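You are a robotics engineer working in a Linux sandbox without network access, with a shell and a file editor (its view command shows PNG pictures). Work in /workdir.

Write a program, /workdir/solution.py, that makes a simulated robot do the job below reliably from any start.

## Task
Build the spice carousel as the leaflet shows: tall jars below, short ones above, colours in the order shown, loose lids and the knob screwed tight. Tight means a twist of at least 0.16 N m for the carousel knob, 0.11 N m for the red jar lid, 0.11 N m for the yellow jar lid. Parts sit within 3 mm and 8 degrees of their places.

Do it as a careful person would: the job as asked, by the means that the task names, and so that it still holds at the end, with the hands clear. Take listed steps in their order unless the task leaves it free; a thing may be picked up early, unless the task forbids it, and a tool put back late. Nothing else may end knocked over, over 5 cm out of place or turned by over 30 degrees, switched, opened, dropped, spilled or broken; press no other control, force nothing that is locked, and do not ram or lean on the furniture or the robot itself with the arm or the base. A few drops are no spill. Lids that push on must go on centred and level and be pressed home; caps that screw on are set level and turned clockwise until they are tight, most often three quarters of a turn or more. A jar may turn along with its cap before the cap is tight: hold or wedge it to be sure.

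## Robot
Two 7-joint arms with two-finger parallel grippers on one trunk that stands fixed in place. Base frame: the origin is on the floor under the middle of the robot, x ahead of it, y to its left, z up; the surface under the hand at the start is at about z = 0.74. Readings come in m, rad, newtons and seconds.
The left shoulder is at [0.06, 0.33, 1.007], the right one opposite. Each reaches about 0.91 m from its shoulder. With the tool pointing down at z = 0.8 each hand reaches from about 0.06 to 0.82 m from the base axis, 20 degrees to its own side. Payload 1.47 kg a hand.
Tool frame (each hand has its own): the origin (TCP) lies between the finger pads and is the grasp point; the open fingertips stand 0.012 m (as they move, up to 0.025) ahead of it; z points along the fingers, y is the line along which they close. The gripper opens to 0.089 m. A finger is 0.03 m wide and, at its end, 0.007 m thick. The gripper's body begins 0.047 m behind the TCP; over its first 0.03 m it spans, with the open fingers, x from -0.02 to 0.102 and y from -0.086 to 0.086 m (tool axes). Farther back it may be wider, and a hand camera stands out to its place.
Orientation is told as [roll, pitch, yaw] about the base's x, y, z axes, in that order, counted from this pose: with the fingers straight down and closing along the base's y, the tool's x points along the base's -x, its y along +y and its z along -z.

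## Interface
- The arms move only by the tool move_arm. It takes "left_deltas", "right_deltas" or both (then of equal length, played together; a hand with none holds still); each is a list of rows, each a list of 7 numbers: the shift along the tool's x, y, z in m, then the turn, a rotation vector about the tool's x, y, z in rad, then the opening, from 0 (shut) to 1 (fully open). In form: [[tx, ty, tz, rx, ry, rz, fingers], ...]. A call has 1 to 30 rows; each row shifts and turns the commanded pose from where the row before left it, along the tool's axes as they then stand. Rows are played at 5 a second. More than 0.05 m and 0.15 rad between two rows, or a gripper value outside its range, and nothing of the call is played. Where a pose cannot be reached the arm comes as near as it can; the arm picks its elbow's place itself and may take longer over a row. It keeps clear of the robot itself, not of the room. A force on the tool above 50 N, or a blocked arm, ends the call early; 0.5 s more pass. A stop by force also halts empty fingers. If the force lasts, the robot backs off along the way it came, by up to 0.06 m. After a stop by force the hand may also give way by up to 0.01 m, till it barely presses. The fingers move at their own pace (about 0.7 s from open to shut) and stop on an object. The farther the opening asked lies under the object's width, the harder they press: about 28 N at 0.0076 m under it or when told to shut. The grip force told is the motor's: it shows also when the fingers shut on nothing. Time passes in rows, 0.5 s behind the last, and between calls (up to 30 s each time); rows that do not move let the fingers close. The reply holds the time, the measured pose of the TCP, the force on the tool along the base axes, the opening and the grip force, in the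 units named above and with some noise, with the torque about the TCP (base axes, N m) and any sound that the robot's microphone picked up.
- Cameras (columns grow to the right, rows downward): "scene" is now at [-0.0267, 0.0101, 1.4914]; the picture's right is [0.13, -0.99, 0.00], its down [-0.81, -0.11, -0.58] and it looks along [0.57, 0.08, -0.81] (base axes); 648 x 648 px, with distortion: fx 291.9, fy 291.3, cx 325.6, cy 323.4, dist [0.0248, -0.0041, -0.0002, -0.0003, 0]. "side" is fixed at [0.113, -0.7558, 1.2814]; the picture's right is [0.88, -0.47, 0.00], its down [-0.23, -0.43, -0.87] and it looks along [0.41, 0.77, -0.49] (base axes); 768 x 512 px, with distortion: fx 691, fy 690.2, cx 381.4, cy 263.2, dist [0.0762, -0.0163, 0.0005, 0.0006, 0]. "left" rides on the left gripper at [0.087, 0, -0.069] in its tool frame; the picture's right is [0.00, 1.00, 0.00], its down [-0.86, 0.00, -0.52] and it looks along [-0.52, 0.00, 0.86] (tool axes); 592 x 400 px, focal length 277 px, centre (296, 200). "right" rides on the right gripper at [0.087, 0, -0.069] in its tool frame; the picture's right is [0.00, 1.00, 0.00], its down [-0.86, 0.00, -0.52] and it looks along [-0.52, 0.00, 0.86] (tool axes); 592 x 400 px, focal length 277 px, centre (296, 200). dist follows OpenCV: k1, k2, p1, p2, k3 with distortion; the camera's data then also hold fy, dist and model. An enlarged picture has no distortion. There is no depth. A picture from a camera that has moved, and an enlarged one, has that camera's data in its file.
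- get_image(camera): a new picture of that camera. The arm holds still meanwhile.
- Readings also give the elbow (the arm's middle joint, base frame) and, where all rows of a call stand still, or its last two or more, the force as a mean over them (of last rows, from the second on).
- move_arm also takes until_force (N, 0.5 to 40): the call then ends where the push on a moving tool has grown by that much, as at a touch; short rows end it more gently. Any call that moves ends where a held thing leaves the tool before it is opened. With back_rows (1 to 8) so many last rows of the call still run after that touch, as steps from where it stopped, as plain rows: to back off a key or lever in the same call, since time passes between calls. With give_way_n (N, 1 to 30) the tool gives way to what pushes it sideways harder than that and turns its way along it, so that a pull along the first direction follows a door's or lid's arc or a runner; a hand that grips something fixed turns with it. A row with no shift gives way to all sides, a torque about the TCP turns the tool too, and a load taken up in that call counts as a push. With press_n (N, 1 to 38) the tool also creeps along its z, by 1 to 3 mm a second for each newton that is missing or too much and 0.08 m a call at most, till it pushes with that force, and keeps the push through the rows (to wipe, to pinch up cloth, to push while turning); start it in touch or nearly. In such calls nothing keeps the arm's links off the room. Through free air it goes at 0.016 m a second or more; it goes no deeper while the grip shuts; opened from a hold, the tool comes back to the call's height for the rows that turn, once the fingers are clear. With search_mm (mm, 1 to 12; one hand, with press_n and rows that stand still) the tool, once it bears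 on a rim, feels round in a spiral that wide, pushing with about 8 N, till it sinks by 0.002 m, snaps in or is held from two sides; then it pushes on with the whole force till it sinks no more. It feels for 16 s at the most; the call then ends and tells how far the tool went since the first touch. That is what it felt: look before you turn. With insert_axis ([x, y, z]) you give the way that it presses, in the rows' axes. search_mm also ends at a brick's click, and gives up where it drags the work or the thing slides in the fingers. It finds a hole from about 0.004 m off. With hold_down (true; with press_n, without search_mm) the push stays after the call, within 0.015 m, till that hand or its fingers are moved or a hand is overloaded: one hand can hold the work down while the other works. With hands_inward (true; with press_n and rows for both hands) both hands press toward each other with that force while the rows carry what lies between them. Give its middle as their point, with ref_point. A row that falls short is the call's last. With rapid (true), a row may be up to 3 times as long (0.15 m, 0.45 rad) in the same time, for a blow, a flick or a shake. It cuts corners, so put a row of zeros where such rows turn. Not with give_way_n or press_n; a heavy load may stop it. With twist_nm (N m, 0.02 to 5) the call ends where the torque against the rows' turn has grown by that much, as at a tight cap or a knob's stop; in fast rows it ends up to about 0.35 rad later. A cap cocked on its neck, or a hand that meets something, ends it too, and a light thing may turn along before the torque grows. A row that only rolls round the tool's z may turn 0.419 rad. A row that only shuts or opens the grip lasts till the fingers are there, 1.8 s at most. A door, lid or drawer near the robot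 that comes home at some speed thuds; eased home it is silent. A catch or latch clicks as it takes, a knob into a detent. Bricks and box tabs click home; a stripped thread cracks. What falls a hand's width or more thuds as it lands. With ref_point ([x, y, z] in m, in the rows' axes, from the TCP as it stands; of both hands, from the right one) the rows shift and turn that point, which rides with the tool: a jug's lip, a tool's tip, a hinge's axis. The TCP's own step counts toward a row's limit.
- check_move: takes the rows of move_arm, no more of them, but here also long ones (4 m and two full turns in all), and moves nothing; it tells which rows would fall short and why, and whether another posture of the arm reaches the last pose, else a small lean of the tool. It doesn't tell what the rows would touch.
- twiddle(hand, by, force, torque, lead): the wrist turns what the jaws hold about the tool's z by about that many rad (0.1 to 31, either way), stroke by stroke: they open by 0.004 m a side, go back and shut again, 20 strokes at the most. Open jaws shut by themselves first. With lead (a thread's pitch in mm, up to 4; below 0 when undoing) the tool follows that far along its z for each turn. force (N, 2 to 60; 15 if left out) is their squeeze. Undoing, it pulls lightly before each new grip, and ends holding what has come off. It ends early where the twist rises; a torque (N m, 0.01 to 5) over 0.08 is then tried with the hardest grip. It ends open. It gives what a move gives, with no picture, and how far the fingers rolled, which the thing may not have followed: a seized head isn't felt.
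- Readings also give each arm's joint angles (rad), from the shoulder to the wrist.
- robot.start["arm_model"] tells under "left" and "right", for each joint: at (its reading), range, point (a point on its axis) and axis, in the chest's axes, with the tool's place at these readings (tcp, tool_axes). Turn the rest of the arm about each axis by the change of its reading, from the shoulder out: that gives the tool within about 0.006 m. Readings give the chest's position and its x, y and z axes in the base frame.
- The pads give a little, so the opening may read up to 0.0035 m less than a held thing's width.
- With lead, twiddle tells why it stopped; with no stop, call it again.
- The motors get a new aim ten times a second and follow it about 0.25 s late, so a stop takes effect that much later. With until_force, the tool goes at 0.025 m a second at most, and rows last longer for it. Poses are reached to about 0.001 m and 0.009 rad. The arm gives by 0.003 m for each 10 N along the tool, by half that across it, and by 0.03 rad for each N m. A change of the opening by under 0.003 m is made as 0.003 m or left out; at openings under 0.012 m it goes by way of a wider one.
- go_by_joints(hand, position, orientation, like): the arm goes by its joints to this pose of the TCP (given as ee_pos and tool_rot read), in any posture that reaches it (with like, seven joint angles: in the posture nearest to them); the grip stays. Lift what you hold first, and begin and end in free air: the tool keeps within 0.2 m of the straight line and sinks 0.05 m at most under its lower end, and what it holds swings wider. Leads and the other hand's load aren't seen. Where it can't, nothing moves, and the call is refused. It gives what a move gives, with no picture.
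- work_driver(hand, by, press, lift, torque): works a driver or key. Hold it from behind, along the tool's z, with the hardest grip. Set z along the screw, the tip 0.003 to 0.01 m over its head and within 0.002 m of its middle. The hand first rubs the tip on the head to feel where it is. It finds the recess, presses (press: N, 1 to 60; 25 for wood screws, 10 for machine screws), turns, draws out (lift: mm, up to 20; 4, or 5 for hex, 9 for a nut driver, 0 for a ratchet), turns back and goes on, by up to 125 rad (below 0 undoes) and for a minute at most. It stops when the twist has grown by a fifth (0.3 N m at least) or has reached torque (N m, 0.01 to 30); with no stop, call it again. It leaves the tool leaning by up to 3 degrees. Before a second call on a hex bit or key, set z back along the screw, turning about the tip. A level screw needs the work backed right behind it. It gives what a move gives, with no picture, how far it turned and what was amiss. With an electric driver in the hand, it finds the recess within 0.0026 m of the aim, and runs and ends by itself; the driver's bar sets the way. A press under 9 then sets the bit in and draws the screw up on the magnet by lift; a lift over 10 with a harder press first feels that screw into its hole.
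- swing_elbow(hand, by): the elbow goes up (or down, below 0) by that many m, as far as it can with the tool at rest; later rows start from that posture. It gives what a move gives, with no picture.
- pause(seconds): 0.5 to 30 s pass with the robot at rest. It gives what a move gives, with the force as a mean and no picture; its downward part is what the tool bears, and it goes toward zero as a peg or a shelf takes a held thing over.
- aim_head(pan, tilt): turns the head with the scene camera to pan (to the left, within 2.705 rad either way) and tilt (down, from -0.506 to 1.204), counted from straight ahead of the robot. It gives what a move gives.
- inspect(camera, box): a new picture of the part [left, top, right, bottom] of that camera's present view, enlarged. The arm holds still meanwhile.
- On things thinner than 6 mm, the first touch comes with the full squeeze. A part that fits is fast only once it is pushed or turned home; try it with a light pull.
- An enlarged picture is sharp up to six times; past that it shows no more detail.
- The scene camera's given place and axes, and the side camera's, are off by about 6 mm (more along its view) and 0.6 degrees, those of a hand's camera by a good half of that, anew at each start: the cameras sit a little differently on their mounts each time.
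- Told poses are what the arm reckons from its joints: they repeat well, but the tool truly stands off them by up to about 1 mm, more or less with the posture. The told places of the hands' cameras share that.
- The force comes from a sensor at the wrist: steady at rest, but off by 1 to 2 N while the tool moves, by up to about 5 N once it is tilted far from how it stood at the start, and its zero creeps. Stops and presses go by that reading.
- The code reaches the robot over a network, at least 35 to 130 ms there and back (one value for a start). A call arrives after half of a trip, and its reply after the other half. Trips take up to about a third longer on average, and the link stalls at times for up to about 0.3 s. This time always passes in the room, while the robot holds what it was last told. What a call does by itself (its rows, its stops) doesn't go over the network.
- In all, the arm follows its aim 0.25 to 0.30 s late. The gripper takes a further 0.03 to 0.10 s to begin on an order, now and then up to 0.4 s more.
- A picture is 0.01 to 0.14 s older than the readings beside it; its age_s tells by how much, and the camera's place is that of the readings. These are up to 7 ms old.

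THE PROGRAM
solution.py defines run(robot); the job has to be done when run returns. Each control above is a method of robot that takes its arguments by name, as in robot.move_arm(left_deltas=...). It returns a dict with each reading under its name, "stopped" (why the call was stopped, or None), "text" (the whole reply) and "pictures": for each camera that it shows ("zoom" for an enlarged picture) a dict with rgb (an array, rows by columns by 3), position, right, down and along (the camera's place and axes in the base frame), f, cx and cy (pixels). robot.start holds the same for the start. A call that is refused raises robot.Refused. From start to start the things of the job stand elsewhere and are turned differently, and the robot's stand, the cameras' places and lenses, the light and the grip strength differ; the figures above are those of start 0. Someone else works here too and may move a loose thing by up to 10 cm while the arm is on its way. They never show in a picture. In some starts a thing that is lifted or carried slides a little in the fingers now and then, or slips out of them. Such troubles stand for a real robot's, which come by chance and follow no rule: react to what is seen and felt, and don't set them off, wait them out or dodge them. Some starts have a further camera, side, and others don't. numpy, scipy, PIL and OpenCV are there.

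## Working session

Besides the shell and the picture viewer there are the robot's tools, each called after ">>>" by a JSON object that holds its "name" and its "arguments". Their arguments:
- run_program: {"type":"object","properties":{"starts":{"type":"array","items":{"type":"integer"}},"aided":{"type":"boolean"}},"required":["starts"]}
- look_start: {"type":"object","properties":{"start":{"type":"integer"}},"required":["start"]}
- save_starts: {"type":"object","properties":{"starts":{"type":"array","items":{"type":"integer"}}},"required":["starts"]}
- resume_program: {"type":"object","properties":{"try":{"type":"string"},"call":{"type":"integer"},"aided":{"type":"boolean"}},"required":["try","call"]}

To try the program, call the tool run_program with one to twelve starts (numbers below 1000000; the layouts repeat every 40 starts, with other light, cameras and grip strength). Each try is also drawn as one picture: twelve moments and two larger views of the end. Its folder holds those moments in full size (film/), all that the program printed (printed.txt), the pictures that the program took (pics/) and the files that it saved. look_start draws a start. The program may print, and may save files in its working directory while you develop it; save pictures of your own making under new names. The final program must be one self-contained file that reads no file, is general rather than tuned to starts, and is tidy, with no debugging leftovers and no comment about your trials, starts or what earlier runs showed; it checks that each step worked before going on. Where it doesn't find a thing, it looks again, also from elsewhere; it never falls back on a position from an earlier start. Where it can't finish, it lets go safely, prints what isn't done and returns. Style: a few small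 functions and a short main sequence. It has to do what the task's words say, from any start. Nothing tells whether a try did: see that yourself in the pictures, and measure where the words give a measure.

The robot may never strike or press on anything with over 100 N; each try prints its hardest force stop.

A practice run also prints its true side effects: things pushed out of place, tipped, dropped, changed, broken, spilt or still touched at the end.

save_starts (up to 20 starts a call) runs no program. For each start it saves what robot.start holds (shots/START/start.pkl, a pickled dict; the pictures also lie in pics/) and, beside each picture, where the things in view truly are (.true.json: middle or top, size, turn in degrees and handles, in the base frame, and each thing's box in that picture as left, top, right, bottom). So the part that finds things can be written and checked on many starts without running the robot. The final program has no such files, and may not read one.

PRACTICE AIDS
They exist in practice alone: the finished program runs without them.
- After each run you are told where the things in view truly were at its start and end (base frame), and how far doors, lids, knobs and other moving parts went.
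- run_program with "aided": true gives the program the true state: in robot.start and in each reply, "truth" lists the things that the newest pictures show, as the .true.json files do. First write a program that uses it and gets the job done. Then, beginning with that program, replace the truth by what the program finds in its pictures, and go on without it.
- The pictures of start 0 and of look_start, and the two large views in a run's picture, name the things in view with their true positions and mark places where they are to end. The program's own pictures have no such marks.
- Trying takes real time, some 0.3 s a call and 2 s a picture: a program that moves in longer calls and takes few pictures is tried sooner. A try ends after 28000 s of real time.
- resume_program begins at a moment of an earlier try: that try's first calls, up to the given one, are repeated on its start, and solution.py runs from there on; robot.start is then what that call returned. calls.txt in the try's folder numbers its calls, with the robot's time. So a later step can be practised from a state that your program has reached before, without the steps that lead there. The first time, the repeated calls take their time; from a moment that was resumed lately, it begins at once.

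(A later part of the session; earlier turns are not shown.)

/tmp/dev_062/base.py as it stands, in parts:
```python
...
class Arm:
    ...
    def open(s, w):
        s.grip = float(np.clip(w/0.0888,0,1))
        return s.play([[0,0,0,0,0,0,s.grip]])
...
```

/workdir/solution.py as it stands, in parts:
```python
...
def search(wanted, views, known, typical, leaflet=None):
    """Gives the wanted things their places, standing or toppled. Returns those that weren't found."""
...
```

```bash
cd /workdir/dev; cat > lint.py <<'EOF'
import ast, sys, re, builtins
src=open('/workdir/solution.py').read()
tree=ast.parse(src)
names=[n.id for n in ast.walk(tree) if isinstance(n,ast.Name) and isinstance(n.ctx,ast.Load)]
attrs=[n.attr for n in ast.walk(tree) if isinstance(n,ast.Attribute) and isinstance(n.ctx,ast.Load)]
stored_attrs={n.attr for n in ast.walk(tree) if isinstance(n,ast.Attribute) and isinstance(n.ctx,ast.Store)}
print('attrs stored never loaded', stored_attrs-set(attrs))
top=set()
for n in tree.body:
    if isinstance(n,(ast.Import,ast.ImportFrom)):
        for a in n.names:
            nm=(a.asname or a.name).split('.')[0]; top.add(nm)
            if nm not in names: print('unused import',nm)
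    elif isinstance(n,(ast.FunctionDef,ast.ClassDef)):
        top.add(n.name)
        if n.name not in names: print('unused top',n.name)
        if isinstance(n,ast.ClassDef):
            for m in n.body:
                if isinstance(m,ast.FunctionDef) and not m.name.startswith('__') and m.name not in attrs: print('unused method',n.name,m.name)
    elif isinstance(n,ast.Assign):
        for t in n.targets:
            for x in ast.walk(t):
                if isinstance(x,ast.Name):
                    top.add(x.id)
                    if x.id not in names: print('unused const',x.id)
def funcs(node):
    for n in node.body:
        if isinstance(n,ast.FunctionDef): yield n
        elif isinstance(n,ast.ClassDef): yield from funcs(n)
lens=[]
for f in funcs(tree):
    st={x.id for x in ast.walk(f) if isinstance(x,ast.Name) and isinstance(x.ctx,ast.Store)}
    args={a.arg for x in ast.walk(f) if isinstance(x,ast.arguments) for a in x.args+x.kwonlyargs+([x.vararg] if x.vararg else [])+([x.kwarg] if x.kwarg else [])}
    inner={x.name for x in ast.walk(f) if isinstance(x,(ast.FunctionDef,))}|{x.name for x in ast.walk(f) if isinstance(x,ast.ExceptHandler) and x.name}
    ld={x.id for x in ast.walk(f) if isinstance(x,ast.Name) and isinstance(x.ctx,ast.Load)}
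    un=(st|args)-ld-{'_','self'}
    if un: print('unused local',f.name,un)
    und=ld-st-args-inner-top-set(dir(builtins))
    if und: print('UNDEFINED',f.name,und)
    lens.append((f.end_lineno-f.lineno+1,f.name))
print(sorted(lens)[::-1][:12], len(lens))
print('long lines',[i+1 for i,l in enumerate(src.splitlines()) if len(l)>125])
for i,l in enumerate(src.splitlines()):
    if re.search(r'\b(print|open\(|log\(|note\(|keep\(|truth|pickle|imwrite|start \d|trial|debug|TODO)',l): print(i+1,l.strip()[:150])
EOF
python3 lint.py; sed -n 330,640p /workdir/solution.py
```

```text
attrs stored never loaded set()
unused top swing_from
unused top run
[(37, 'fit'), (27, 'lower'), (26, 'leaflet_steps'), (25, 'steady'), (24, 'search'), (23, 'turn_tray'), (23, 'screw_lid'), (23, 'crews'), (22, 'attempt'), (21, 'take'), (20, 'screw_knob'), (20, 'edges')] 174
long lines [368, 595, 796, 875, 1005, 1191, 1259, 1331, 1561, 1623]
320 samples.append(np.log(view.sample(view.image, view.project(seen)[None])[0] / view.camera.mat))
350 gx, gy = (cv2.Sobel(cv2.log(image + 15), -1, *d, scale=0.125) for d in ((0, 1), (1, 0)))
1674 print(f"Trouble: {trouble}")
1723 return print(f"Not done: nothing is built, since {trouble}")
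1729 print("Not done:", ", ".join(dict.fromkeys(name for name, *_ in steps)))
    if np.hypot(x, y) < 0.23:
        return "white" if brightness > -0.15 else "black"
    return min(HUES, key=lambda name: abs(wrap(HUES[name] - np.arctan2(y, x))))


class EdgeStack:
    """The edges on which the views agree, in level slices over a part of the table."""

    STEP = 0.004

    def __init__(self, views):
        self.views, self.corner, self.slices = views, np.array(TABLE[::2]), {}
        self.size = tuple(int(n) for n in (np.array(TABLE[1::2]) - self.corner) / CELL)

    def slice(self, k):
        """Strength and doubled direction of the edges at height k * STEP, as complex numbers."""
        if k not in self.slices:
            total, seen = np.zeros((*self.size, 2), np.float32), np.zeros(self.size, np.float32)
            for view in self.views:
                image, clear = (view.flat(i, self.corner, self.size, k * self.STEP) for i in (view.image, view.clear))
                gx, gy = (cv2.Sobel(cv2.log(image + 15), -1, *d, scale=0.125) for d in ((0, 1), (1, 0)))
                xx, yy, xy = (cv2.transform(v, np.ones((1, 3))) for v in (gx * gx, gy * gy, gx * gy))
                clear = cv2.erode(clear, None)
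                total += np.dstack([xx - yy, 2 * xy]) * (clear / (xx + yy + 0.05 ** 2))[..., None]
                seen += clear
            total = cv2.GaussianBlur(total / (seen[..., None] + 0.5), (0, 0), 0.6)
            self.slices[k] = np.pad(total, ((48, 48), (48, 48), (0, 0)))
        return self.slices[k]

    def match(self, thing):
        """How well the thing, as it is turned and as high as it is, fits with its middle over each cell."""
        points, tangents = thing.outline(thing.middle + 0.4 * UP)
        cells = np.rint((points - thing.middle)[:, :2] / CELL).astype(int) + 48
        sides = 2 * (abs(tangents @ thing.R[:, 2]) > 0.7) + ((points - thing.middle) @ thing.R[:, 1] > 0)
        total = np.zeros((4, *self.size, 2), np.float32)
        for (i, j), z, (x, y, _), side in zip(cells, points[:, 2], tangents, sides):
            part = self.slice(round(z / self.STEP))[i:i + self.size[0], j:j + self.size[1]]
            total[side] += cv2.multiply(part, (y * y - x * x, -2 * x * y, 0, 0))
        return np.mean([np.sqrt(np.maximum(total[k, ..., 0] + total[k, ..., 1], 0) / np.sum(sides == k)) for k in set(sides)], 0) ** 2

    def guesses(self, poses, count):
        """The best places for a thing that may be posed in any of these ways, best first."""
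        scores = np.array([self.match(t) for t in poses])
        best = scores.max(0)
        cells = np.argwhere(best >= cv2.dilate(best, np.ones((7, 7))))
        for i, j in cells[np.argsort(-best[tuple(cells.T)])[:count]]:
            t = poses[scores[:, i, j].argmax()]
            t = t.moved(t.p + np.r_[self.corner + CELL * np.array([i, j]) - t.middle[:2], 0], t.R)
            yield t


def resting(thing, tilt, yaw, ground=MAT):
    """The thing, tilted towards yaw, with its lowest point on the ground."""
    R = rot(yaw * UP) @ rot([0, tilt, 0])
    return thing.moved((ground - (thing.shape.skin @ R[2]).min()) * UP, R)


def postures(kind, toppled):
    if toppled:
        return [resting(Thing(kind), tilt, yaw, MAT - 0.002) for yaw in np.arange(24) * np.pi / 12
                for tilt in ((1.47,) if kind == "knob" else (1.57, 1.0, 0.3))]
    return [resting(Thing(kind), 0, yaw) for yaw in np.arange(8 if kind == "tray" else 1) * np.pi / 24]


def overlap(a, b):
    return any(t.holds(o.middle + 0.8 * (o.skin - o.middle)).any() for t, o in ((a, b), (b, a)))


def settle(thing, views, others, spans=(0.007, 0.004, 0.002, 0.001)):
    """Fits a loose thing, standing on the mat unless it plainly doesn't. Returns how well it is borne out."""
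    free = thing.moved(thing.p, thing.R)
    share = fit([free], views, FREE, others, spans)[0]
    if free.tilt < 0.3:
        thing.p, thing.R = np.r_[free.at(free.shape.height)[:2], MAT], rot(bearing(free.R[:, 0]) * UP)
        standing = fit([thing], views, STANDING, others, spans[-3:])[0]
        if standing > share + (-0.06 if free.is_down else 0.08) or free.tilt < 0.05 and abs(free.p[2] - MAT) < 0.004:
            return standing
    thing.p, thing.R = free.p, free.R
    return share


def variants(guess):
    """Other poses whose outline could be mistaken for this one's."""
    if guess.tilt < 0.5:
        top = guess.at(guess.shape.height)
        for other in (resting(guess, 0.22, k * np.pi / 3, MAT - 0.006) for k in range(6) if guess.is_jar):
            yield other.moved(other.p + (top - other.at(other.shape.height)) * [1, 1, 0], other.R)
        return
    yaw = bearing(guess.R[:, 2])
    for turn, tilt, shift in product((0, np.pi), {guess.tilt, 1.0}, (-0.008, 0.008)):
        other = resting(guess, tilt, yaw + turn, MAT - 0.004)
        yield other.moved(other.p + (guess.middle - other.middle) * [1, 1, 0] + shift * level(yaw), other.R)


def locate(guess, views, others, good):
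    """The best fit near a guess, with its share. A share under good has similar poses tried too."""
    first = guess.moved(guess.p, guess.R)
    fits = [(settle(first, views, others), first)]
    if guess.is_down and (fits[0][0] < good or first.tilt > 0.05):
        fits += [(settle(v, views, others), v) for v in variants(guess if guess.tilt > 0.5 else first)]
    return max(fits, key=lambda f: f[0] + 0.04 * (f[1].tilt < 0.01))


def search(wanted, views, known, typical, leaflet=None):
    """Gives the wanted things their places, standing or toppled. Returns those that weren't found."""
    stack, wanted, known = EdgeStack(views), list(wanted), list(known)

    def taken(guess):
        behind = leaflet is not None and guess.middle[0] > leaflet[0, 0] and guess.middle[1] < leaflet[:, 1].max()
        return behind or any(overlap(guess, t) for t in known)

    for kinds, ways in ((set(SHAPES) - {"knob"}, [False]), (SHAPES, [False, True])):
        found = []
        for kind, toppled in product({t.kind for t in wanted} & set(kinds), ways):
            colours = [t.colour for t in wanted if t.kind == kind]
            guesses = (g for g in stack.guesses(postures(kind, toppled), 300)
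                       if not taken(g) and colour_of(g, views, known) in colours)
            for guess in islice(guesses, len(colours) + 1 + 4 * toppled):
                found.append(locate(guess, views, known, 0.9 * typical))
        for share, guess in sorted(found, key=lambda f: -f[0]):
            colour = colour_of(guess, views, known)
            match = [t for t in wanted if (t.kind, t.colour) == (guess.kind, colour)]
            if match and share > typical * (0.72 if len(ways) == 1 else 0.62) and not taken(guess):
                match[0].p, match[0].R = guess.p, guess.R
                wanted.remove(match[0])
                known.append(match[0])
    return wanted


def calibrate(views, cameras):
    """Learns the cameras' mounts and the mat's colour from the plainest things in view."""
    for spans in ((0.012, 0.008, 0.005, 0.003), (0.006, 0.004, 0.002, 0.001)):
        stack = EdgeStack(views)
        things = [t for kind, count in (("foot", 1), ("tray", 2), ("tall", 3), ("short", 4), ("ring", 1))
                  for t in stack.guesses(postures(kind, False), count)]
        shares = fit(things, views, STANDING, things, spans, cameras)
    grid = np.mgrid[-0.2:0.1:0.01, -0.3:0.35:0.01, 0:1].reshape(3, -1).T + things[0].p
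    for camera in cameras:
        camera.mat = np.median(np.vstack([v.sample(v.image, v.project(grid)[None])[0][v.shows(grid)]
                                          for v in views if v.camera is camera]), 0)
    return np.median(shares)


def leaflet_points(views, foot):
    """The face of the leaflet, whose lower edge is the strongest straight one behind the foot and to its right."""
    stack = EdgeStack(views)
    i, j = ((foot.p[:2] + [0.1, -0.36] - stack.corner) / CELL).astype(int) + 48
    edge = stack.slice(round(MAT / stack.STEP))[i:i + 24, j:j + 130, 0].mean(1)
    y, z = np.mgrid[-0.48:0.04:0.015, 0:0.28:0.015].reshape(2, -1)
    return foot.p + np.c_[0.095 + CELL * np.argmax(edge > 0.6 * edge.max()) + 0.2 * z, y, z]




# ---------------------------------------------------------------- the arms

OPEN = 0.0888
TOOL_AT_ZERO = np.diag([-1.0, 1.0, -1.0])


class Trouble(Exception):
    """A step didn't go as planned."""


class Replan(Exception):
    """Nothing is amiss, but the step has to be planned anew."""


def attitude(heading, tilt):
    """The camera stands towards heading; the fingers lean that way by tilt (camera up), or away (camera low)."""
    return rot(heading * UP) @ rot([0, -tilt, 0]) @ np.diag([1.0, -1.0, -1.0])


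def heading_of(R):
    return bearing(-R[:, 1]) - np.pi / 2


def shifted(pose, by):
    return pose[0] + by, pose[1]


def raised(pose, height):
    return shifted(pose, height * UP)


def at_least(pose, height):
    return raised(pose, max(height - pose[0][2], 0))


def backed_off(pose, distance):
    return shifted(pose, -distance * pose[1][:, 2])


def swung(pose, centre, angle):
    """The pose turned about the vertical through centre."""
    return centre + rot(angle * UP) @ (pose[0] - centre), rot(angle * UP) @ pose[1]


def arc(pose, centre, angle, rise=0.0, step=0.08):
    return [raised(swung(pose, centre, angle * t), rise * t) for t in np.linspace(0, 1, int(abs(angle) / step) + 2)[1:]]


def line(start, end, turn=None, split=1):
    """Poses from start to end, split to a row. The heading changes by turn, or else the short way round."""
    (p0, R0), (p1, R1) = start, end
    turn = wrap(heading_of(R1) - heading_of(R0)) if turn is None else turn
    rest = Rotation.from_matrix(R0.T @ rot(-turn * UP) @ R1).as_rotvec()
    count = int(max(np.linalg.norm(p1 - p0) / 0.035, (abs(turn) + np.linalg.norm(rest)) / 0.14) + 1) * split
    return [(p0 + t * (p1 - p0), rot(t * turn * UP) @ R0 @ rot(t * rest)) for t in np.linspace(0, 1, count + 1)[1:]]


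def through(stops):
    return [pose for a, b in zip(stops, stops[1:]) for pose in line(a, b)]


class Arm:
    """One arm with its gripper and camera. Poses are pairs (TCP, tool axes)."""

    def __init__(self, robot, readings, name):
        self.robot, self.readings, self.name = robot, readings, name
        self.side = 1 if name == "left" else -1
        self.shoulder = np.array([0.06, 0.33 * self.side, 1.007])
        self.rest = np.array([0.36, 0.54 * self.side, 1.07]), attitude(0.3 * self.side, 0.4)
        self.camera, self.opening = Camera(), OPEN
        self.load = self.hold = self.origin = None

    def __getitem__(self, reading):
        return np.array(self.readings[f"{self.name}_{reading}"])

    @property
    def pose(self):
        return self["ee_pos"], Rotation.from_euler("xyz", self["tool_rot"]).as_matrix() @ TOOL_AT_ZERO

    @property
    def gap(self):
        return float(self["opening"])

    @property
    def is_parked(self):
        return np.linalg.norm(self.pose[0] - self.rest[0]) < 0.02

    def twist(self, centre):
        """The torque on the hand about the vertical through centre. Its zero changes with the hand's pose."""
        return (self["torque"] + np.cross(self.pose[0] - centre, self["ft_force"]))[2]

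    def roll(self, pose):
        """The heading of a pose against the direction from the shoulder: about the angle of the last joint."""
        return wrap(heading_of(pose[1]) - bearing(pose[0] - self.shoulder))

    def wrist(self, pose):
        """About the middle of the wrist, which stands off the tool's axis towards a point under the shoulder."""
        on_axis = pose[0] - 0.2467 * pose[1][:, 2]
        towards = self.shoulder - 0.3 * (1 + pose[1][2, 2]) * UP - on_axis
        return on_axis + 0.076 * unit(towards - (towards @ pose[1][:, 2]) * pose[1][:, 2])

    def elbow(self, wrist):
        """Where the elbow is when it stands as high as it goes."""
        way, reach = unit(wrist - self.shoulder), min(np.linalg.norm(wrist - self.shoulder), 0.648)
        along = (reach ** 2 + 0.2977 ** 2 - 0.3512 ** 2) / (2 * reach)
        return self.shoulder + along * way + np.sqrt(0.2977 ** 2 - along ** 2) * unit(UP - way[2] * way)

    def posture(self, pose):
        """Roughly the joint angles for a pose, with the elbow high and the forearm untwisted."""
        elbow = self.elbow(wrist := self.wrist(pose))
        azimuth = bearing(wrist - self.shoulder)
        upper, fore, tool = (np.arctan2(v @ level(azimuth), v[2]) for v in (elbow - self.shoulder, wrist - elbow, pose[1][:, 2]))
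        upper, fore = upper - 0.177, fore + 0.223
        angles = -self.side * azimuth, upper, 0, fore - upper, 0, tool % (2 * np.pi) - fore, self.side * self.roll(pose)
        return [float(angle) for angle in angles]

    def bones(self, pose):
        """Points along the forearm and the wrist."""
        joints = [self.elbow(wrist := self.wrist(pose)), wrist, backed_off(pose, 0.2467)[0], backed_off(pose, 0.13)[0]]
        return np.vstack([np.linspace(a, b, n) for a, b, n in zip(joints, joints[1:], (12, 4, 5))])

    @property
    def skin(self):
        """Points on the hand and the forearm as they stand."""
        rings = self.bones(self.pose)[:, None] + 0.05 * np.vstack([np.eye(3), -np.eye(3)])
        return np.vstack([hand_skin(self.pose, self.gap), *rings])

    def slack(self, pose):
        """How much farther the arm could stretch at this pose."""
        return 0.649 - np.linalg.norm(self.wrist(pose) - self.shoulder)

    def strain(self, pose):
        """The cost of a pose for the arm alone."""
        slack, roll = self.slack(pose), abs(self.roll(pose))
        return 20 * max(0.04 - slack, 0) + 0.4 * (roll / np.pi) ** 2 if slack > 0.006 and roll < 3.0 else np.inf

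    def flight(self, start, end):
        """As line, but turning the way that keeps the last joint within its range."""
        roll = self.roll(start)
        if np.allclose(start[0], self.pose[0], atol=0.15) and abs(roll) > 2.4:
            joint = self["joint angles"][6] * self.side
            roll = joint + wrap(roll - joint)
        sweep = bearing(end[0] - self.shoulder) - bearing(start[0] - self.shoulder)
        return line(start, end, self.roll(end) - roll + sweep)

    def rows(self, poses):
        return [[*map(float, R.T @ (q - p)), *map(float, Rotation.from_matrix(R.T @ Q).as_rotvec()), self.opening / OPEN]
                for (p, R), (q, Q) in zip([self.pose, *poses], poses)]

    def reaches(self, stops):
        """Asks the robot whether the arm, as it stands, can go through these poses."""
        poses = through([self.pose, *stops])
        rows = self.rows([poses[k] for k in np.unique(np.linspace(0, len(poses) - 1, 30).astype(int))])
        try:
            text = self.robot.check_move(**{f"{self.name}_deltas": rows})["text"]
        except self.robot.Refused:
            return False
```

```bash
cd /workdir/dev; grep -n "swing_from" p*.py tail.py exp*.py | head; sed -n 640,1010p /workdir/solution.py
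```

```text
p1.py:42:def swing_from(a, b):
            return False
        return "every row is in reach" in text

    def swing_to(self, pose):
        """Goes to a pose by the joints, which undoes the twists that rows leave in the arm. Tells whether it could."""
        angles = Rotation.from_matrix(pose[1] @ TOOL_AT_ZERO).as_euler("xyz")
        try:
            self.readings.update(self.robot.go_by_joints(
                hand=self.name, position=pose[0].tolist(), orientation=angles.tolist(), like=self.posture(pose)))
        except self.robot.Refused:
            return False
        return True

    def play(self, poses, expect_stop=False, **options):
        """Follows the poses and comes to rest. Tells whether the move was stopped."""
        rows = self.rows(poses) + [[0.0] * 6 + [self.opening / OPEN]]
        for i in range(0, len(rows), 30):
            reply = self.robot.move_arm(**{f"{self.name}_deltas": rows[i:i + 30]}, **options)
            self.readings.update(reply)
            if reply["stopped"] and not expect_stop:
                raise Trouble(f"the {self.name} arm was stopped: {reply['stopped']}")
            if reply["stopped"]:
                return True
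        return False

    def go(self, pose, **options):
        return self.play(line(self.pose, pose), **options)

    def settle_at(self, pose, within=0.0004):
        """Goes to a pose near by, and again while it stands off it."""
        for _ in range(3):
            if np.linalg.norm(self.pose[0] - pose[0]) < within and np.allclose(self.pose[1], pose[1], atol=15 * within):
                return
            self.go(pose)
        if np.linalg.norm(self.pose[0] - pose[0]) > 0.003:
            raise Trouble(f"the {self.name} arm falls short")

    def touch(self, pose, force=7):
        """Goes slowly towards a pose. Tells whether it met something."""
        return self.go(pose, expect_stop=True, until_force=force)

    def feel_for_hole(self):
        """Rubs what the hand holds round on what it bears on, till it sinks. Tells whether it did."""
        height = self.pose[0][2]
        self.play([self.pose], expect_stop=True, press_n=8, search_mm=5, insert_axis=(-self.pose[1][2]).tolist())
        return self.pose[0][2] < height - 0.004

    def fingers(self, opening):
        self.opening = min(opening, OPEN)
        self.play([])

    def grip(self, width):
        self.fingers(0.0)
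        self.check_grip(width)

    def check_grip(self, width):
        if not -0.005 < self.gap - width < 0.0025:
            raise Trouble(f"the {self.name} hand closed to {self.gap:.4f} m, not on something {width:.4f} m wide")

    def look(self):
        picture = self.robot.get_image(camera=self.name)["pictures"][self.name]
        view = View(picture, self.camera, *self.pose, self.gap)
        return view


# ---------------------------------------------------------------- planning

class Hold:
    """A way to have a thing in the hand: its pose (p, R) in the tool frame, and its width between the pads."""

    def __init__(self, p, R, width):
        self.p, self.R, self.width = p, R, width

    def tool(self, thing, spin):
        """The tool's pose for a thing that stands so, the hand being turned round the thing's axis by spin."""
        R = thing.R @ rot(spin * UP) @ self.R.T
        return thing.p - R @ self.p, R

    def spin(self, thing, pose):
        return bearing((thing.R.T @ pose[1] @ self.R)[:, 0])

    def like(self, thing, pose):
        """The tool's pose for the thing that is most like the one given."""
        return self.tool(thing, self.spin(thing, pose))

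    def carried(self, thing, pose):
        return thing.moved(pose[0] + pose[1] @ self.p, pose[1] @ self.R)


def pinch(height, tilt, width, depth, x=0.0):
    """The pads meet the thing's axis at that height, depth behind the fingertips and x off their middle."""
    R = attitude(0, tilt).T
    return Hold(np.array([x, 0, tip_reach(width) - depth]) - height * R[:, 2], R, width)


def jar_holds(height):
    return ([pinch(height - 0.016, tilt, 0.042, 0.008, 0.007) for tilt in (0.35, 0.55, 0.15, 0.75)]
            + [pinch(height - 0.016, tilt, 0.042, 0.008) for tilt in (-0.75, -1.0, 1.0)]
            + [pinch(0.55 * height, tilt, 0.042, 0.007) for tilt in (0.8, -0.8, 1.57, -1.57)])


HOLDS = {
    "ring": [pinch(0.0047, 0.66, 0.040, 0.003, -0.012), pinch(0.004, 0.0, 0.040, 0.0025)],
    "tray": [pinch(0.020, 0.66, 0.025, 0.003, -0.012)],
    "sleeve": [pinch(0.060, tilt, 0.0224, 0.003, -0.012) for tilt in (0.66, 0.9)]
    + [pinch(0.06, 0.0, 0.0224, 0.008), pinch(0.055, 0.8, 0.0224, 0.0), pinch(0.035, 1.57, 0.0224, 0.006)],
    "lid": [pinch(0.0105, tilt, 0.043, 0.004, x / 1000)
            for tilt, x in ((0.0, 0), (0.15, 0), (0.3, -3), (0.5, -6), (-0.25, 3), (-0.45, 6))],
    "knob": [pinch(0.0475, tilt, 0.033, 0.007) for tilt in (0.78, 0.55, 0.3, 1.47, -1.47)]
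    + [Hold(np.array([0, -0.03, tip_reach(0.06) - 0.006]), rot([-np.pi / 2, 0, 0]) @ rot(np.pi / 2 * UP), 0.060)],
    "tall": jar_holds(0.082), "open tall": jar_holds(0.082), "short": jar_holds(0.052), "open short": jar_holds(0.052),
}
STEADYING = {"tall": [pinch(0.034, tilt, 0.042, 0.007) for tilt in (-0.9, -1.0)],
             "short": [pinch(0.029, -1.57, 0.042, 0.006)]}
SPINS = np.arange(24) * np.pi / 12
ROOM_NEEDED = np.array([1.5, 1.5, 3, 3, 4, 4, 8, 6, 4, 2, 10]) / 1000     # by each box of the hand
ROOM_IN_FLIGHT = np.maximum(2 * ROOM_NEEDED, 0.014)


def room(pose, gap, points, needed=ROOM_NEEDED):
    """How far each point is from the hand, in multiples of the room that is needed there (3 at most)."""
    q, boxes = (points - pose[0]) @ pose[1], hand_boxes(gap)
    q[:, 1] = abs(q[:, 1])
    near = (abs(q[:, 0] - 0.02) < 0.115) & (q[:, 1] < 0.105) & (q[:, 2] < 0.04)
    d = np.maximum(boxes[:, None, 0::2] - q[near], q[near] - boxes[:, None, 1::2])
    result = np.full(len(points), 3.0)
    result[near] = np.minimum((np.linalg.norm(np.maximum(d, 0), axis=2) / needed[:, None]).min(0), 3)
    return result


def hand_skin(pose, gap):
    """Points along the edges of the hand's boxes."""
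    corners = box_corners(hand_boxes(gap))
    edges = [corners[:, i] * t + corners[:, i | bit] * (1 - t)
             for bit in (1, 2, 4) for i in range(8) if not i & bit for t in np.linspace(0, 1, 7)]
    return pose[0] + np.vstack(edges) @ pose[1].T


class Obstacles:
    """Points on all that a hand may run into, each with its owner if that could be moved away."""

    def __init__(self, fixed, loose):
        self.loose = list(loose)
        pieces = [fixed] + [t.skin for t in self.loose]
        self.points, self.owners = np.vstack(pieces), np.repeat(np.arange(len(pieces)) - 1, [len(p) for p in pieces])

    def wrist_room(self, arm, pose):
        wrist = arm.wrist(pose)
        return (cdist([wrist], self.points)[0] - 0.055) / 0.01 if wrist[2] < 1.0 else np.array(3.0)

    def judge(self, arm, poses, gap, ground=MAT):
        """The cost of coming to the first pose by way of the others (infinite if it can't be) and what is in the way."""
        strain = arm.strain(poses[0])
        rooms, corners = np.full(len(self.points), 3.0), box_corners(hand_boxes(gap))
        for pose in poses:
            heights = (pose[0][2] + corners @ pose[1][2]).min(1).reshape(2, -1) - ground
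            if strain == np.inf or heights[:, :2].min() < 0 or heights[:, 2:].min() < 0.007 or arm.wrist(pose)[2] < ground + 0.07:
                return np.inf, []
            rooms = np.minimum(rooms, np.minimum(room(pose, gap, self.points), self.wrist_room(arm, pose)))
        owners = np.unique(self.owners[rooms < 1])
        if -1 in owners:
            return np.inf, []
        blockers, least = [self.loose[i] for i in owners], rooms[~np.isin(self.owners, owners)].min()
        return strain + 0.3 * (3 - least) + sum(5 if t.kind == "tray" else 1.5 for t in blockers), blockers

    def passable(self, poses, gap, arm):
        """Whether the hand and what it carries pass all with room to spare."""
        for pose in poses:
            if room(pose, gap, self.points, ROOM_IN_FLIGHT).min() < 1 or self.wrist_room(arm, pose).min() < 1:
                return False
            if arm.load:
                skin = arm.hold.carried(arm.load, pose).skin
                centre = (skin.min(0) + skin.max(0))[:2] / 2
                radius = np.linalg.norm(skin[:, :2] - centre, axis=1).max() + 0.015
                under = np.linalg.norm(self.points[:, :2] - centre, axis=1) < radius
                if skin[:, 2].min() < self.points[under, 2].max(initial=MAT) + 0.015:
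                    return False
        return True


class Seat:
    """Where a thing is to go: offset from a base part, in that part's axes, and by depth below the mouth of the fit.

    A thing that stops less than slack above it counts as seated."""

    def __init__(self, base, offset=(0, 0, 0), depth=0.009, slack=0.006, holds=None):
        self.base, self.offset, self.holds = base, np.array(offset, float), holds
        self.depth, self.entry, self.slack = depth, depth + 0.007, min(slack, depth - 0.003)

    def ghost(self, thing):
        return thing.moved(self.base.p + self.base.R @ self.offset, self.base.R)


Stance = namedtuple("Stance", "cost pose blockers")
Way = namedtuple("Way", "cost key arm hold take put")
Crew = namedtuple("Crew", "cost key turn turner hold start sweep holder steady blockers")


def stances(arm, hold, thing, gap, obstacles, spins=SPINS, rise=0.09):
    """The best ways for the hand to stand round a thing."""
    found, ground = [], min(MAT, thing.skin[:, 2].min()) - 0.0002
    for spin in spins:
        pose = hold.tool(thing, spin)
        if pose[1][2, 2] < -0.4 and abs(pose[1][2, 1]) < 0.3 and arm.slack(raised(pose, rise)) > 0.004:
            cost, blockers = obstacles.judge(arm, [raised(pose, h) for h in (0, 0.025, 0.05, 0.075, 0.1)], gap, ground)
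            found += [Stance(cost + 2 * abs(pose[1][2, 1]), pose, blockers)] * int(cost < np.inf)
    return sorted(found, key=lambda s: s.cost)[:3]


def best_stroke(costs, steps):
    """Of the costs at all SPINS, the run of one of these lengths that is best: its cost, upper end and sweep."""
    options = [(np.max([np.roll(costs, k) for k in range(n + 1)], 0) + 0.8 / n, n) for n in steps]
    worst, n = min(options, key=lambda option: option[0].min())
    return worst.min(), worst.argmin(), n * SPINS[1]


def crews(arms, tray, jar, lid, obstacles, tried):
    """Ways for one hand to steady a jar in its pocket while the other turns the lid, the tray being turned first."""
    outward, found = bearing(jar.p - tray.p), []
    neighbours = np.vstack([t.skin for t in tray.riders if t is not jar])
    rod = np.r_[tray.p[:2], 0] + np.arange(0.85, 0.92, 0.004)[:, None] * UP
    for grip, off, hold in product(STEADYING[jar.kind], (0, -0.2, 0.2), HOLDS["lid"][:4]):
        steady = grip.tool(jar, outward + off - bearing(jar.R[:, 0]))
        poses, other_hand = [hold.tool(lid, spin) for spin in SPINS], hand_skin(steady, 0.042)
        rooms = np.array([min(room(pose, 0.048, other_hand, np.maximum(ROOM_NEEDED * 0.8, 0.004)).min(),
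                              room(pose, 0.048, rod, ROOM_NEEDED + 0.004).min()) for pose in poses])
        crowding = np.where(rooms < 1, np.inf, 1 / np.maximum(rooms, 1)) + 0.3 * (3 - room(steady, 0.05, neighbours).min())
        for side, (turner, holder) in product(np.arange(-5, 6) * np.pi / 12, (arms, arms[::-1])):
            turn = wrap(np.pi + side - outward)
            turned, held = [swung(pose, tray.p, turn) for pose in poses], swung(steady, tray.p, turn)
            strains = [c if c == np.inf else c + turner.strain(raised(pose, 0.02)) for c, pose in zip(crowding, turned)]
            cost, k, sweep = best_stroke(np.array(strains), (1, 2, 3, 4))
            if cost < np.inf:
                more, blockers = obstacles.judge(holder, [backed_off(held, d) for d in (0, 0.02, 0.04, 0.07, 0.11)], 0.06)
                askew = abs(wrap(holder.roll(held) - np.pi)) * abs(held[1][2, 0])
                apart = min(cdist(holder.bones(held), turner.bones(turned[k - n])).min() for n in (0, round(sweep / SPINS[1])))
                cost += more + askew ** 2 + 30 * max(0.15 - apart, 0) + tried[key := (jar.kind, turner, side)]
                found.append(Crew(cost, key, turn, turner, hold, turned[k], sweep, holder, held, blockers))
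    return sorted((crew for crew in found if crew.cost < np.inf), key=lambda crew: crew.cost)


# ---------------------------------------------------------------- the bench

SURVEY = ((0.50, 0.30, -2.2, 0.2), (0.56, 0.36, -1.3, 0.55), (0.60, 0.17, -0.2, 0.55),
          (0.44, 0.17, 0.0, 0.55), (0.45, 0.42, 0.1, 0.55), (0.60, 0.38, 1.0, 0.55))   # x, y, heading, tilt
BUILT_IN = np.array([0.004, 0.004, 0.001, 0.02, 0.02, 1e-5])
IN_HAND = np.array([0.004, 0.004, 0.004, 1e-5, 1e-5, 1e-5])


def insist(possible):
    """Gives up a plan that the arm can't follow."""
    if not possible:
        raise Replan


class Bench:
    """What stands where on the table, and the two arms that work there."""

    def __init__(self, robot, foot, parts):
        readings = dict(robot.start)
        self.arms = [Arm(robot, readings, name) for name in ("left", "right")]
        self.foot, self.loose, self.built, self.placed = foot, list(parts), [foot], set()
        self.typical = self.leaflet = self.clutter = self.area = None
        self.plan, self.tried = None, Counter()

    @property
    def things(self):
        return self.built + self.loose

    @property
    def top(self):
        """The highest tray on the rod, or the foot before there is one."""
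        return [t for t in self.built if t.kind in ("foot", "tray")][-1]

    @property
    def lost(self):
        """The jars that have left their pockets."""
        return [t for t in self.loose if t in self.placed]

    def obstacles(self, fixed=(), without=(), points=()):
        fixed = [t for t in (*self.built, *fixed) if t not in without]
        return Obstacles(np.vstack([self.leaflet, self.clutter, *points] + [t.skin for t in fixed]),
                         [t for t in self.loose if t not in (*fixed, *without)])

    def partner(self, arm):
        return self.arms[arm.side > 0]

    def route(self, arm, start, end):
        """Poses from over start to over end that pass above everything. A load rises no sooner than it must."""
        obstacles = self.obstacles(without=[arm.load], points=[self.partner(arm).skin])
        poses, floor = [start, *arm.flight(start, end)], min(start[0][2], end[0][2])
        if arm.load:
            poses = [raised(pose, floor - pose[0][2]) for pose in poses]
        legs = [[a, *line(a, b, split=3)] for a, b in zip(poses, poses[1:])]

        def climb(legs, top=floor):
            for leg in legs:
                while not obstacles.passable([at_least(pose, top) for pose in leg], max(arm.opening, arm.gap), arm):
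                    insist((top := top + 0.012) < 1.16)
                yield top

        tops = np.minimum([*climb(legs)], [*climb(legs[::-1])][::-1])
        return [at_least(pose, tops[max(k - 2, 0):k + 2].max()) for k, pose in enumerate(poses)]

    def travel(self, arm, end, within=0.002):
        """Goes to a pose by rows."""
        stops = self.route(arm, arm.pose, end)
        arm.play(through([arm.pose, stops[0], *stops]))
        if stops[-1][0][2] > end[0][2]:
            arm.settle_at(stops[-1], 0.005)
        arm.settle_at(end, within)

    def gate(self, arm, pose):
        """A pose like this one that can be swung to or from: high, well within reach and clear of the other arm."""
        if not self.partner(arm).is_parked:
            pose = shifted(pose, np.array([0, arm.side * max(0.25 - arm.side * pose[0][1], 0), 0]))
        out = (pose[0] - arm.shoulder) * [1, 1, 0]
        pose = shifted(pose, unit(out) * min(0.55 - np.linalg.norm(out), 0))
        lowest = min(hand_skin(pose, OPEN)[:, 2].min(), arm.wrist(pose)[2] - 0.05)
        return raised(pose, max(max(t.at(t.shape.height)[2] for t in self.built) + 0.065 - lowest, 0))

    def approach(self, arm, end, within=0.002):
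        """Brings the empty hand to a pose, with the arm in its plain posture."""
        if np.linalg.norm((gate := self.gate(arm, arm.pose))[0] - arm.pose[0]) > 0.005:
            self.travel(arm, gate, 0.02)
        if not arm.swing_to(gate := self.gate(arm, end)) and arm.swing_to(arm.rest):
            arm.swing_to(gate)
        if not np.allclose(arm.pose[0], end[0], atol=within) or arm.gap < arm.opening - 0.003:
            insist(end is arm.rest or arm.reaches([*self.route(arm, arm.pose, end), end]))
            self.travel(arm, end, within)

    def clear_above(self, arm, pose):
        """The lowest pose over this one at which the hand is clear of everything."""
        obstacles = self.obstacles(without=[arm.load], points=[self.partner(arm).skin])
        while not obstacles.passable([pose], arm.gap if arm.load else OPEN, arm) and pose[0][2] < 1.1:
            pose = raised(pose, 0.01)
        return pose

    def park(self, arm):
        if not arm.is_parked:
            self.approach(arm, arm.rest, 0.01)


# ---------------------------------------------------------------- looking

def sweep(bench, shift):
    """Takes pictures of the whole table with both hands."""
    views = []
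    for (x, y, heading, tilt), arm in product(SURVEY, bench.arms):
        arm.opening = OPEN
        pose = np.array([x + shift, 0.04 + y * arm.side + shift, 1.05]), attitude(heading * arm.side, tilt)
        arm.play(arm.flight(arm.pose, pose))
        views.append(arm.look())
    return views


def survey(bench):
    """Calibrates the hand cameras and finds all parts."""
    views, cameras = [arm.look() for arm in bench.arms], [arm.camera for arm in bench.arms]
    large = [t for t in bench.things if t.kind in ("foot", "tray")]
    for shift in (0.0, 0.04, -0.04):
        views += sweep(bench, shift)
        bench.typical = calibrate(views, cameras)
        if not (missing := search(large, views, [], bench.typical)):
            bench.leaflet = leaflet_points(views, bench.foot)
            if not (missing := search([t for t in bench.loose if t not in large], views, large, bench.typical, bench.leaflet)):
                break
    else:
        raise Trouble("can't find the " + ", the ".join(map(str, missing)))
    standing = [t for t in bench.things if t.tilt < 0.01]
    fit(standing, views, STANDING, bench.things, (0.002, 0.001), cameras)
```

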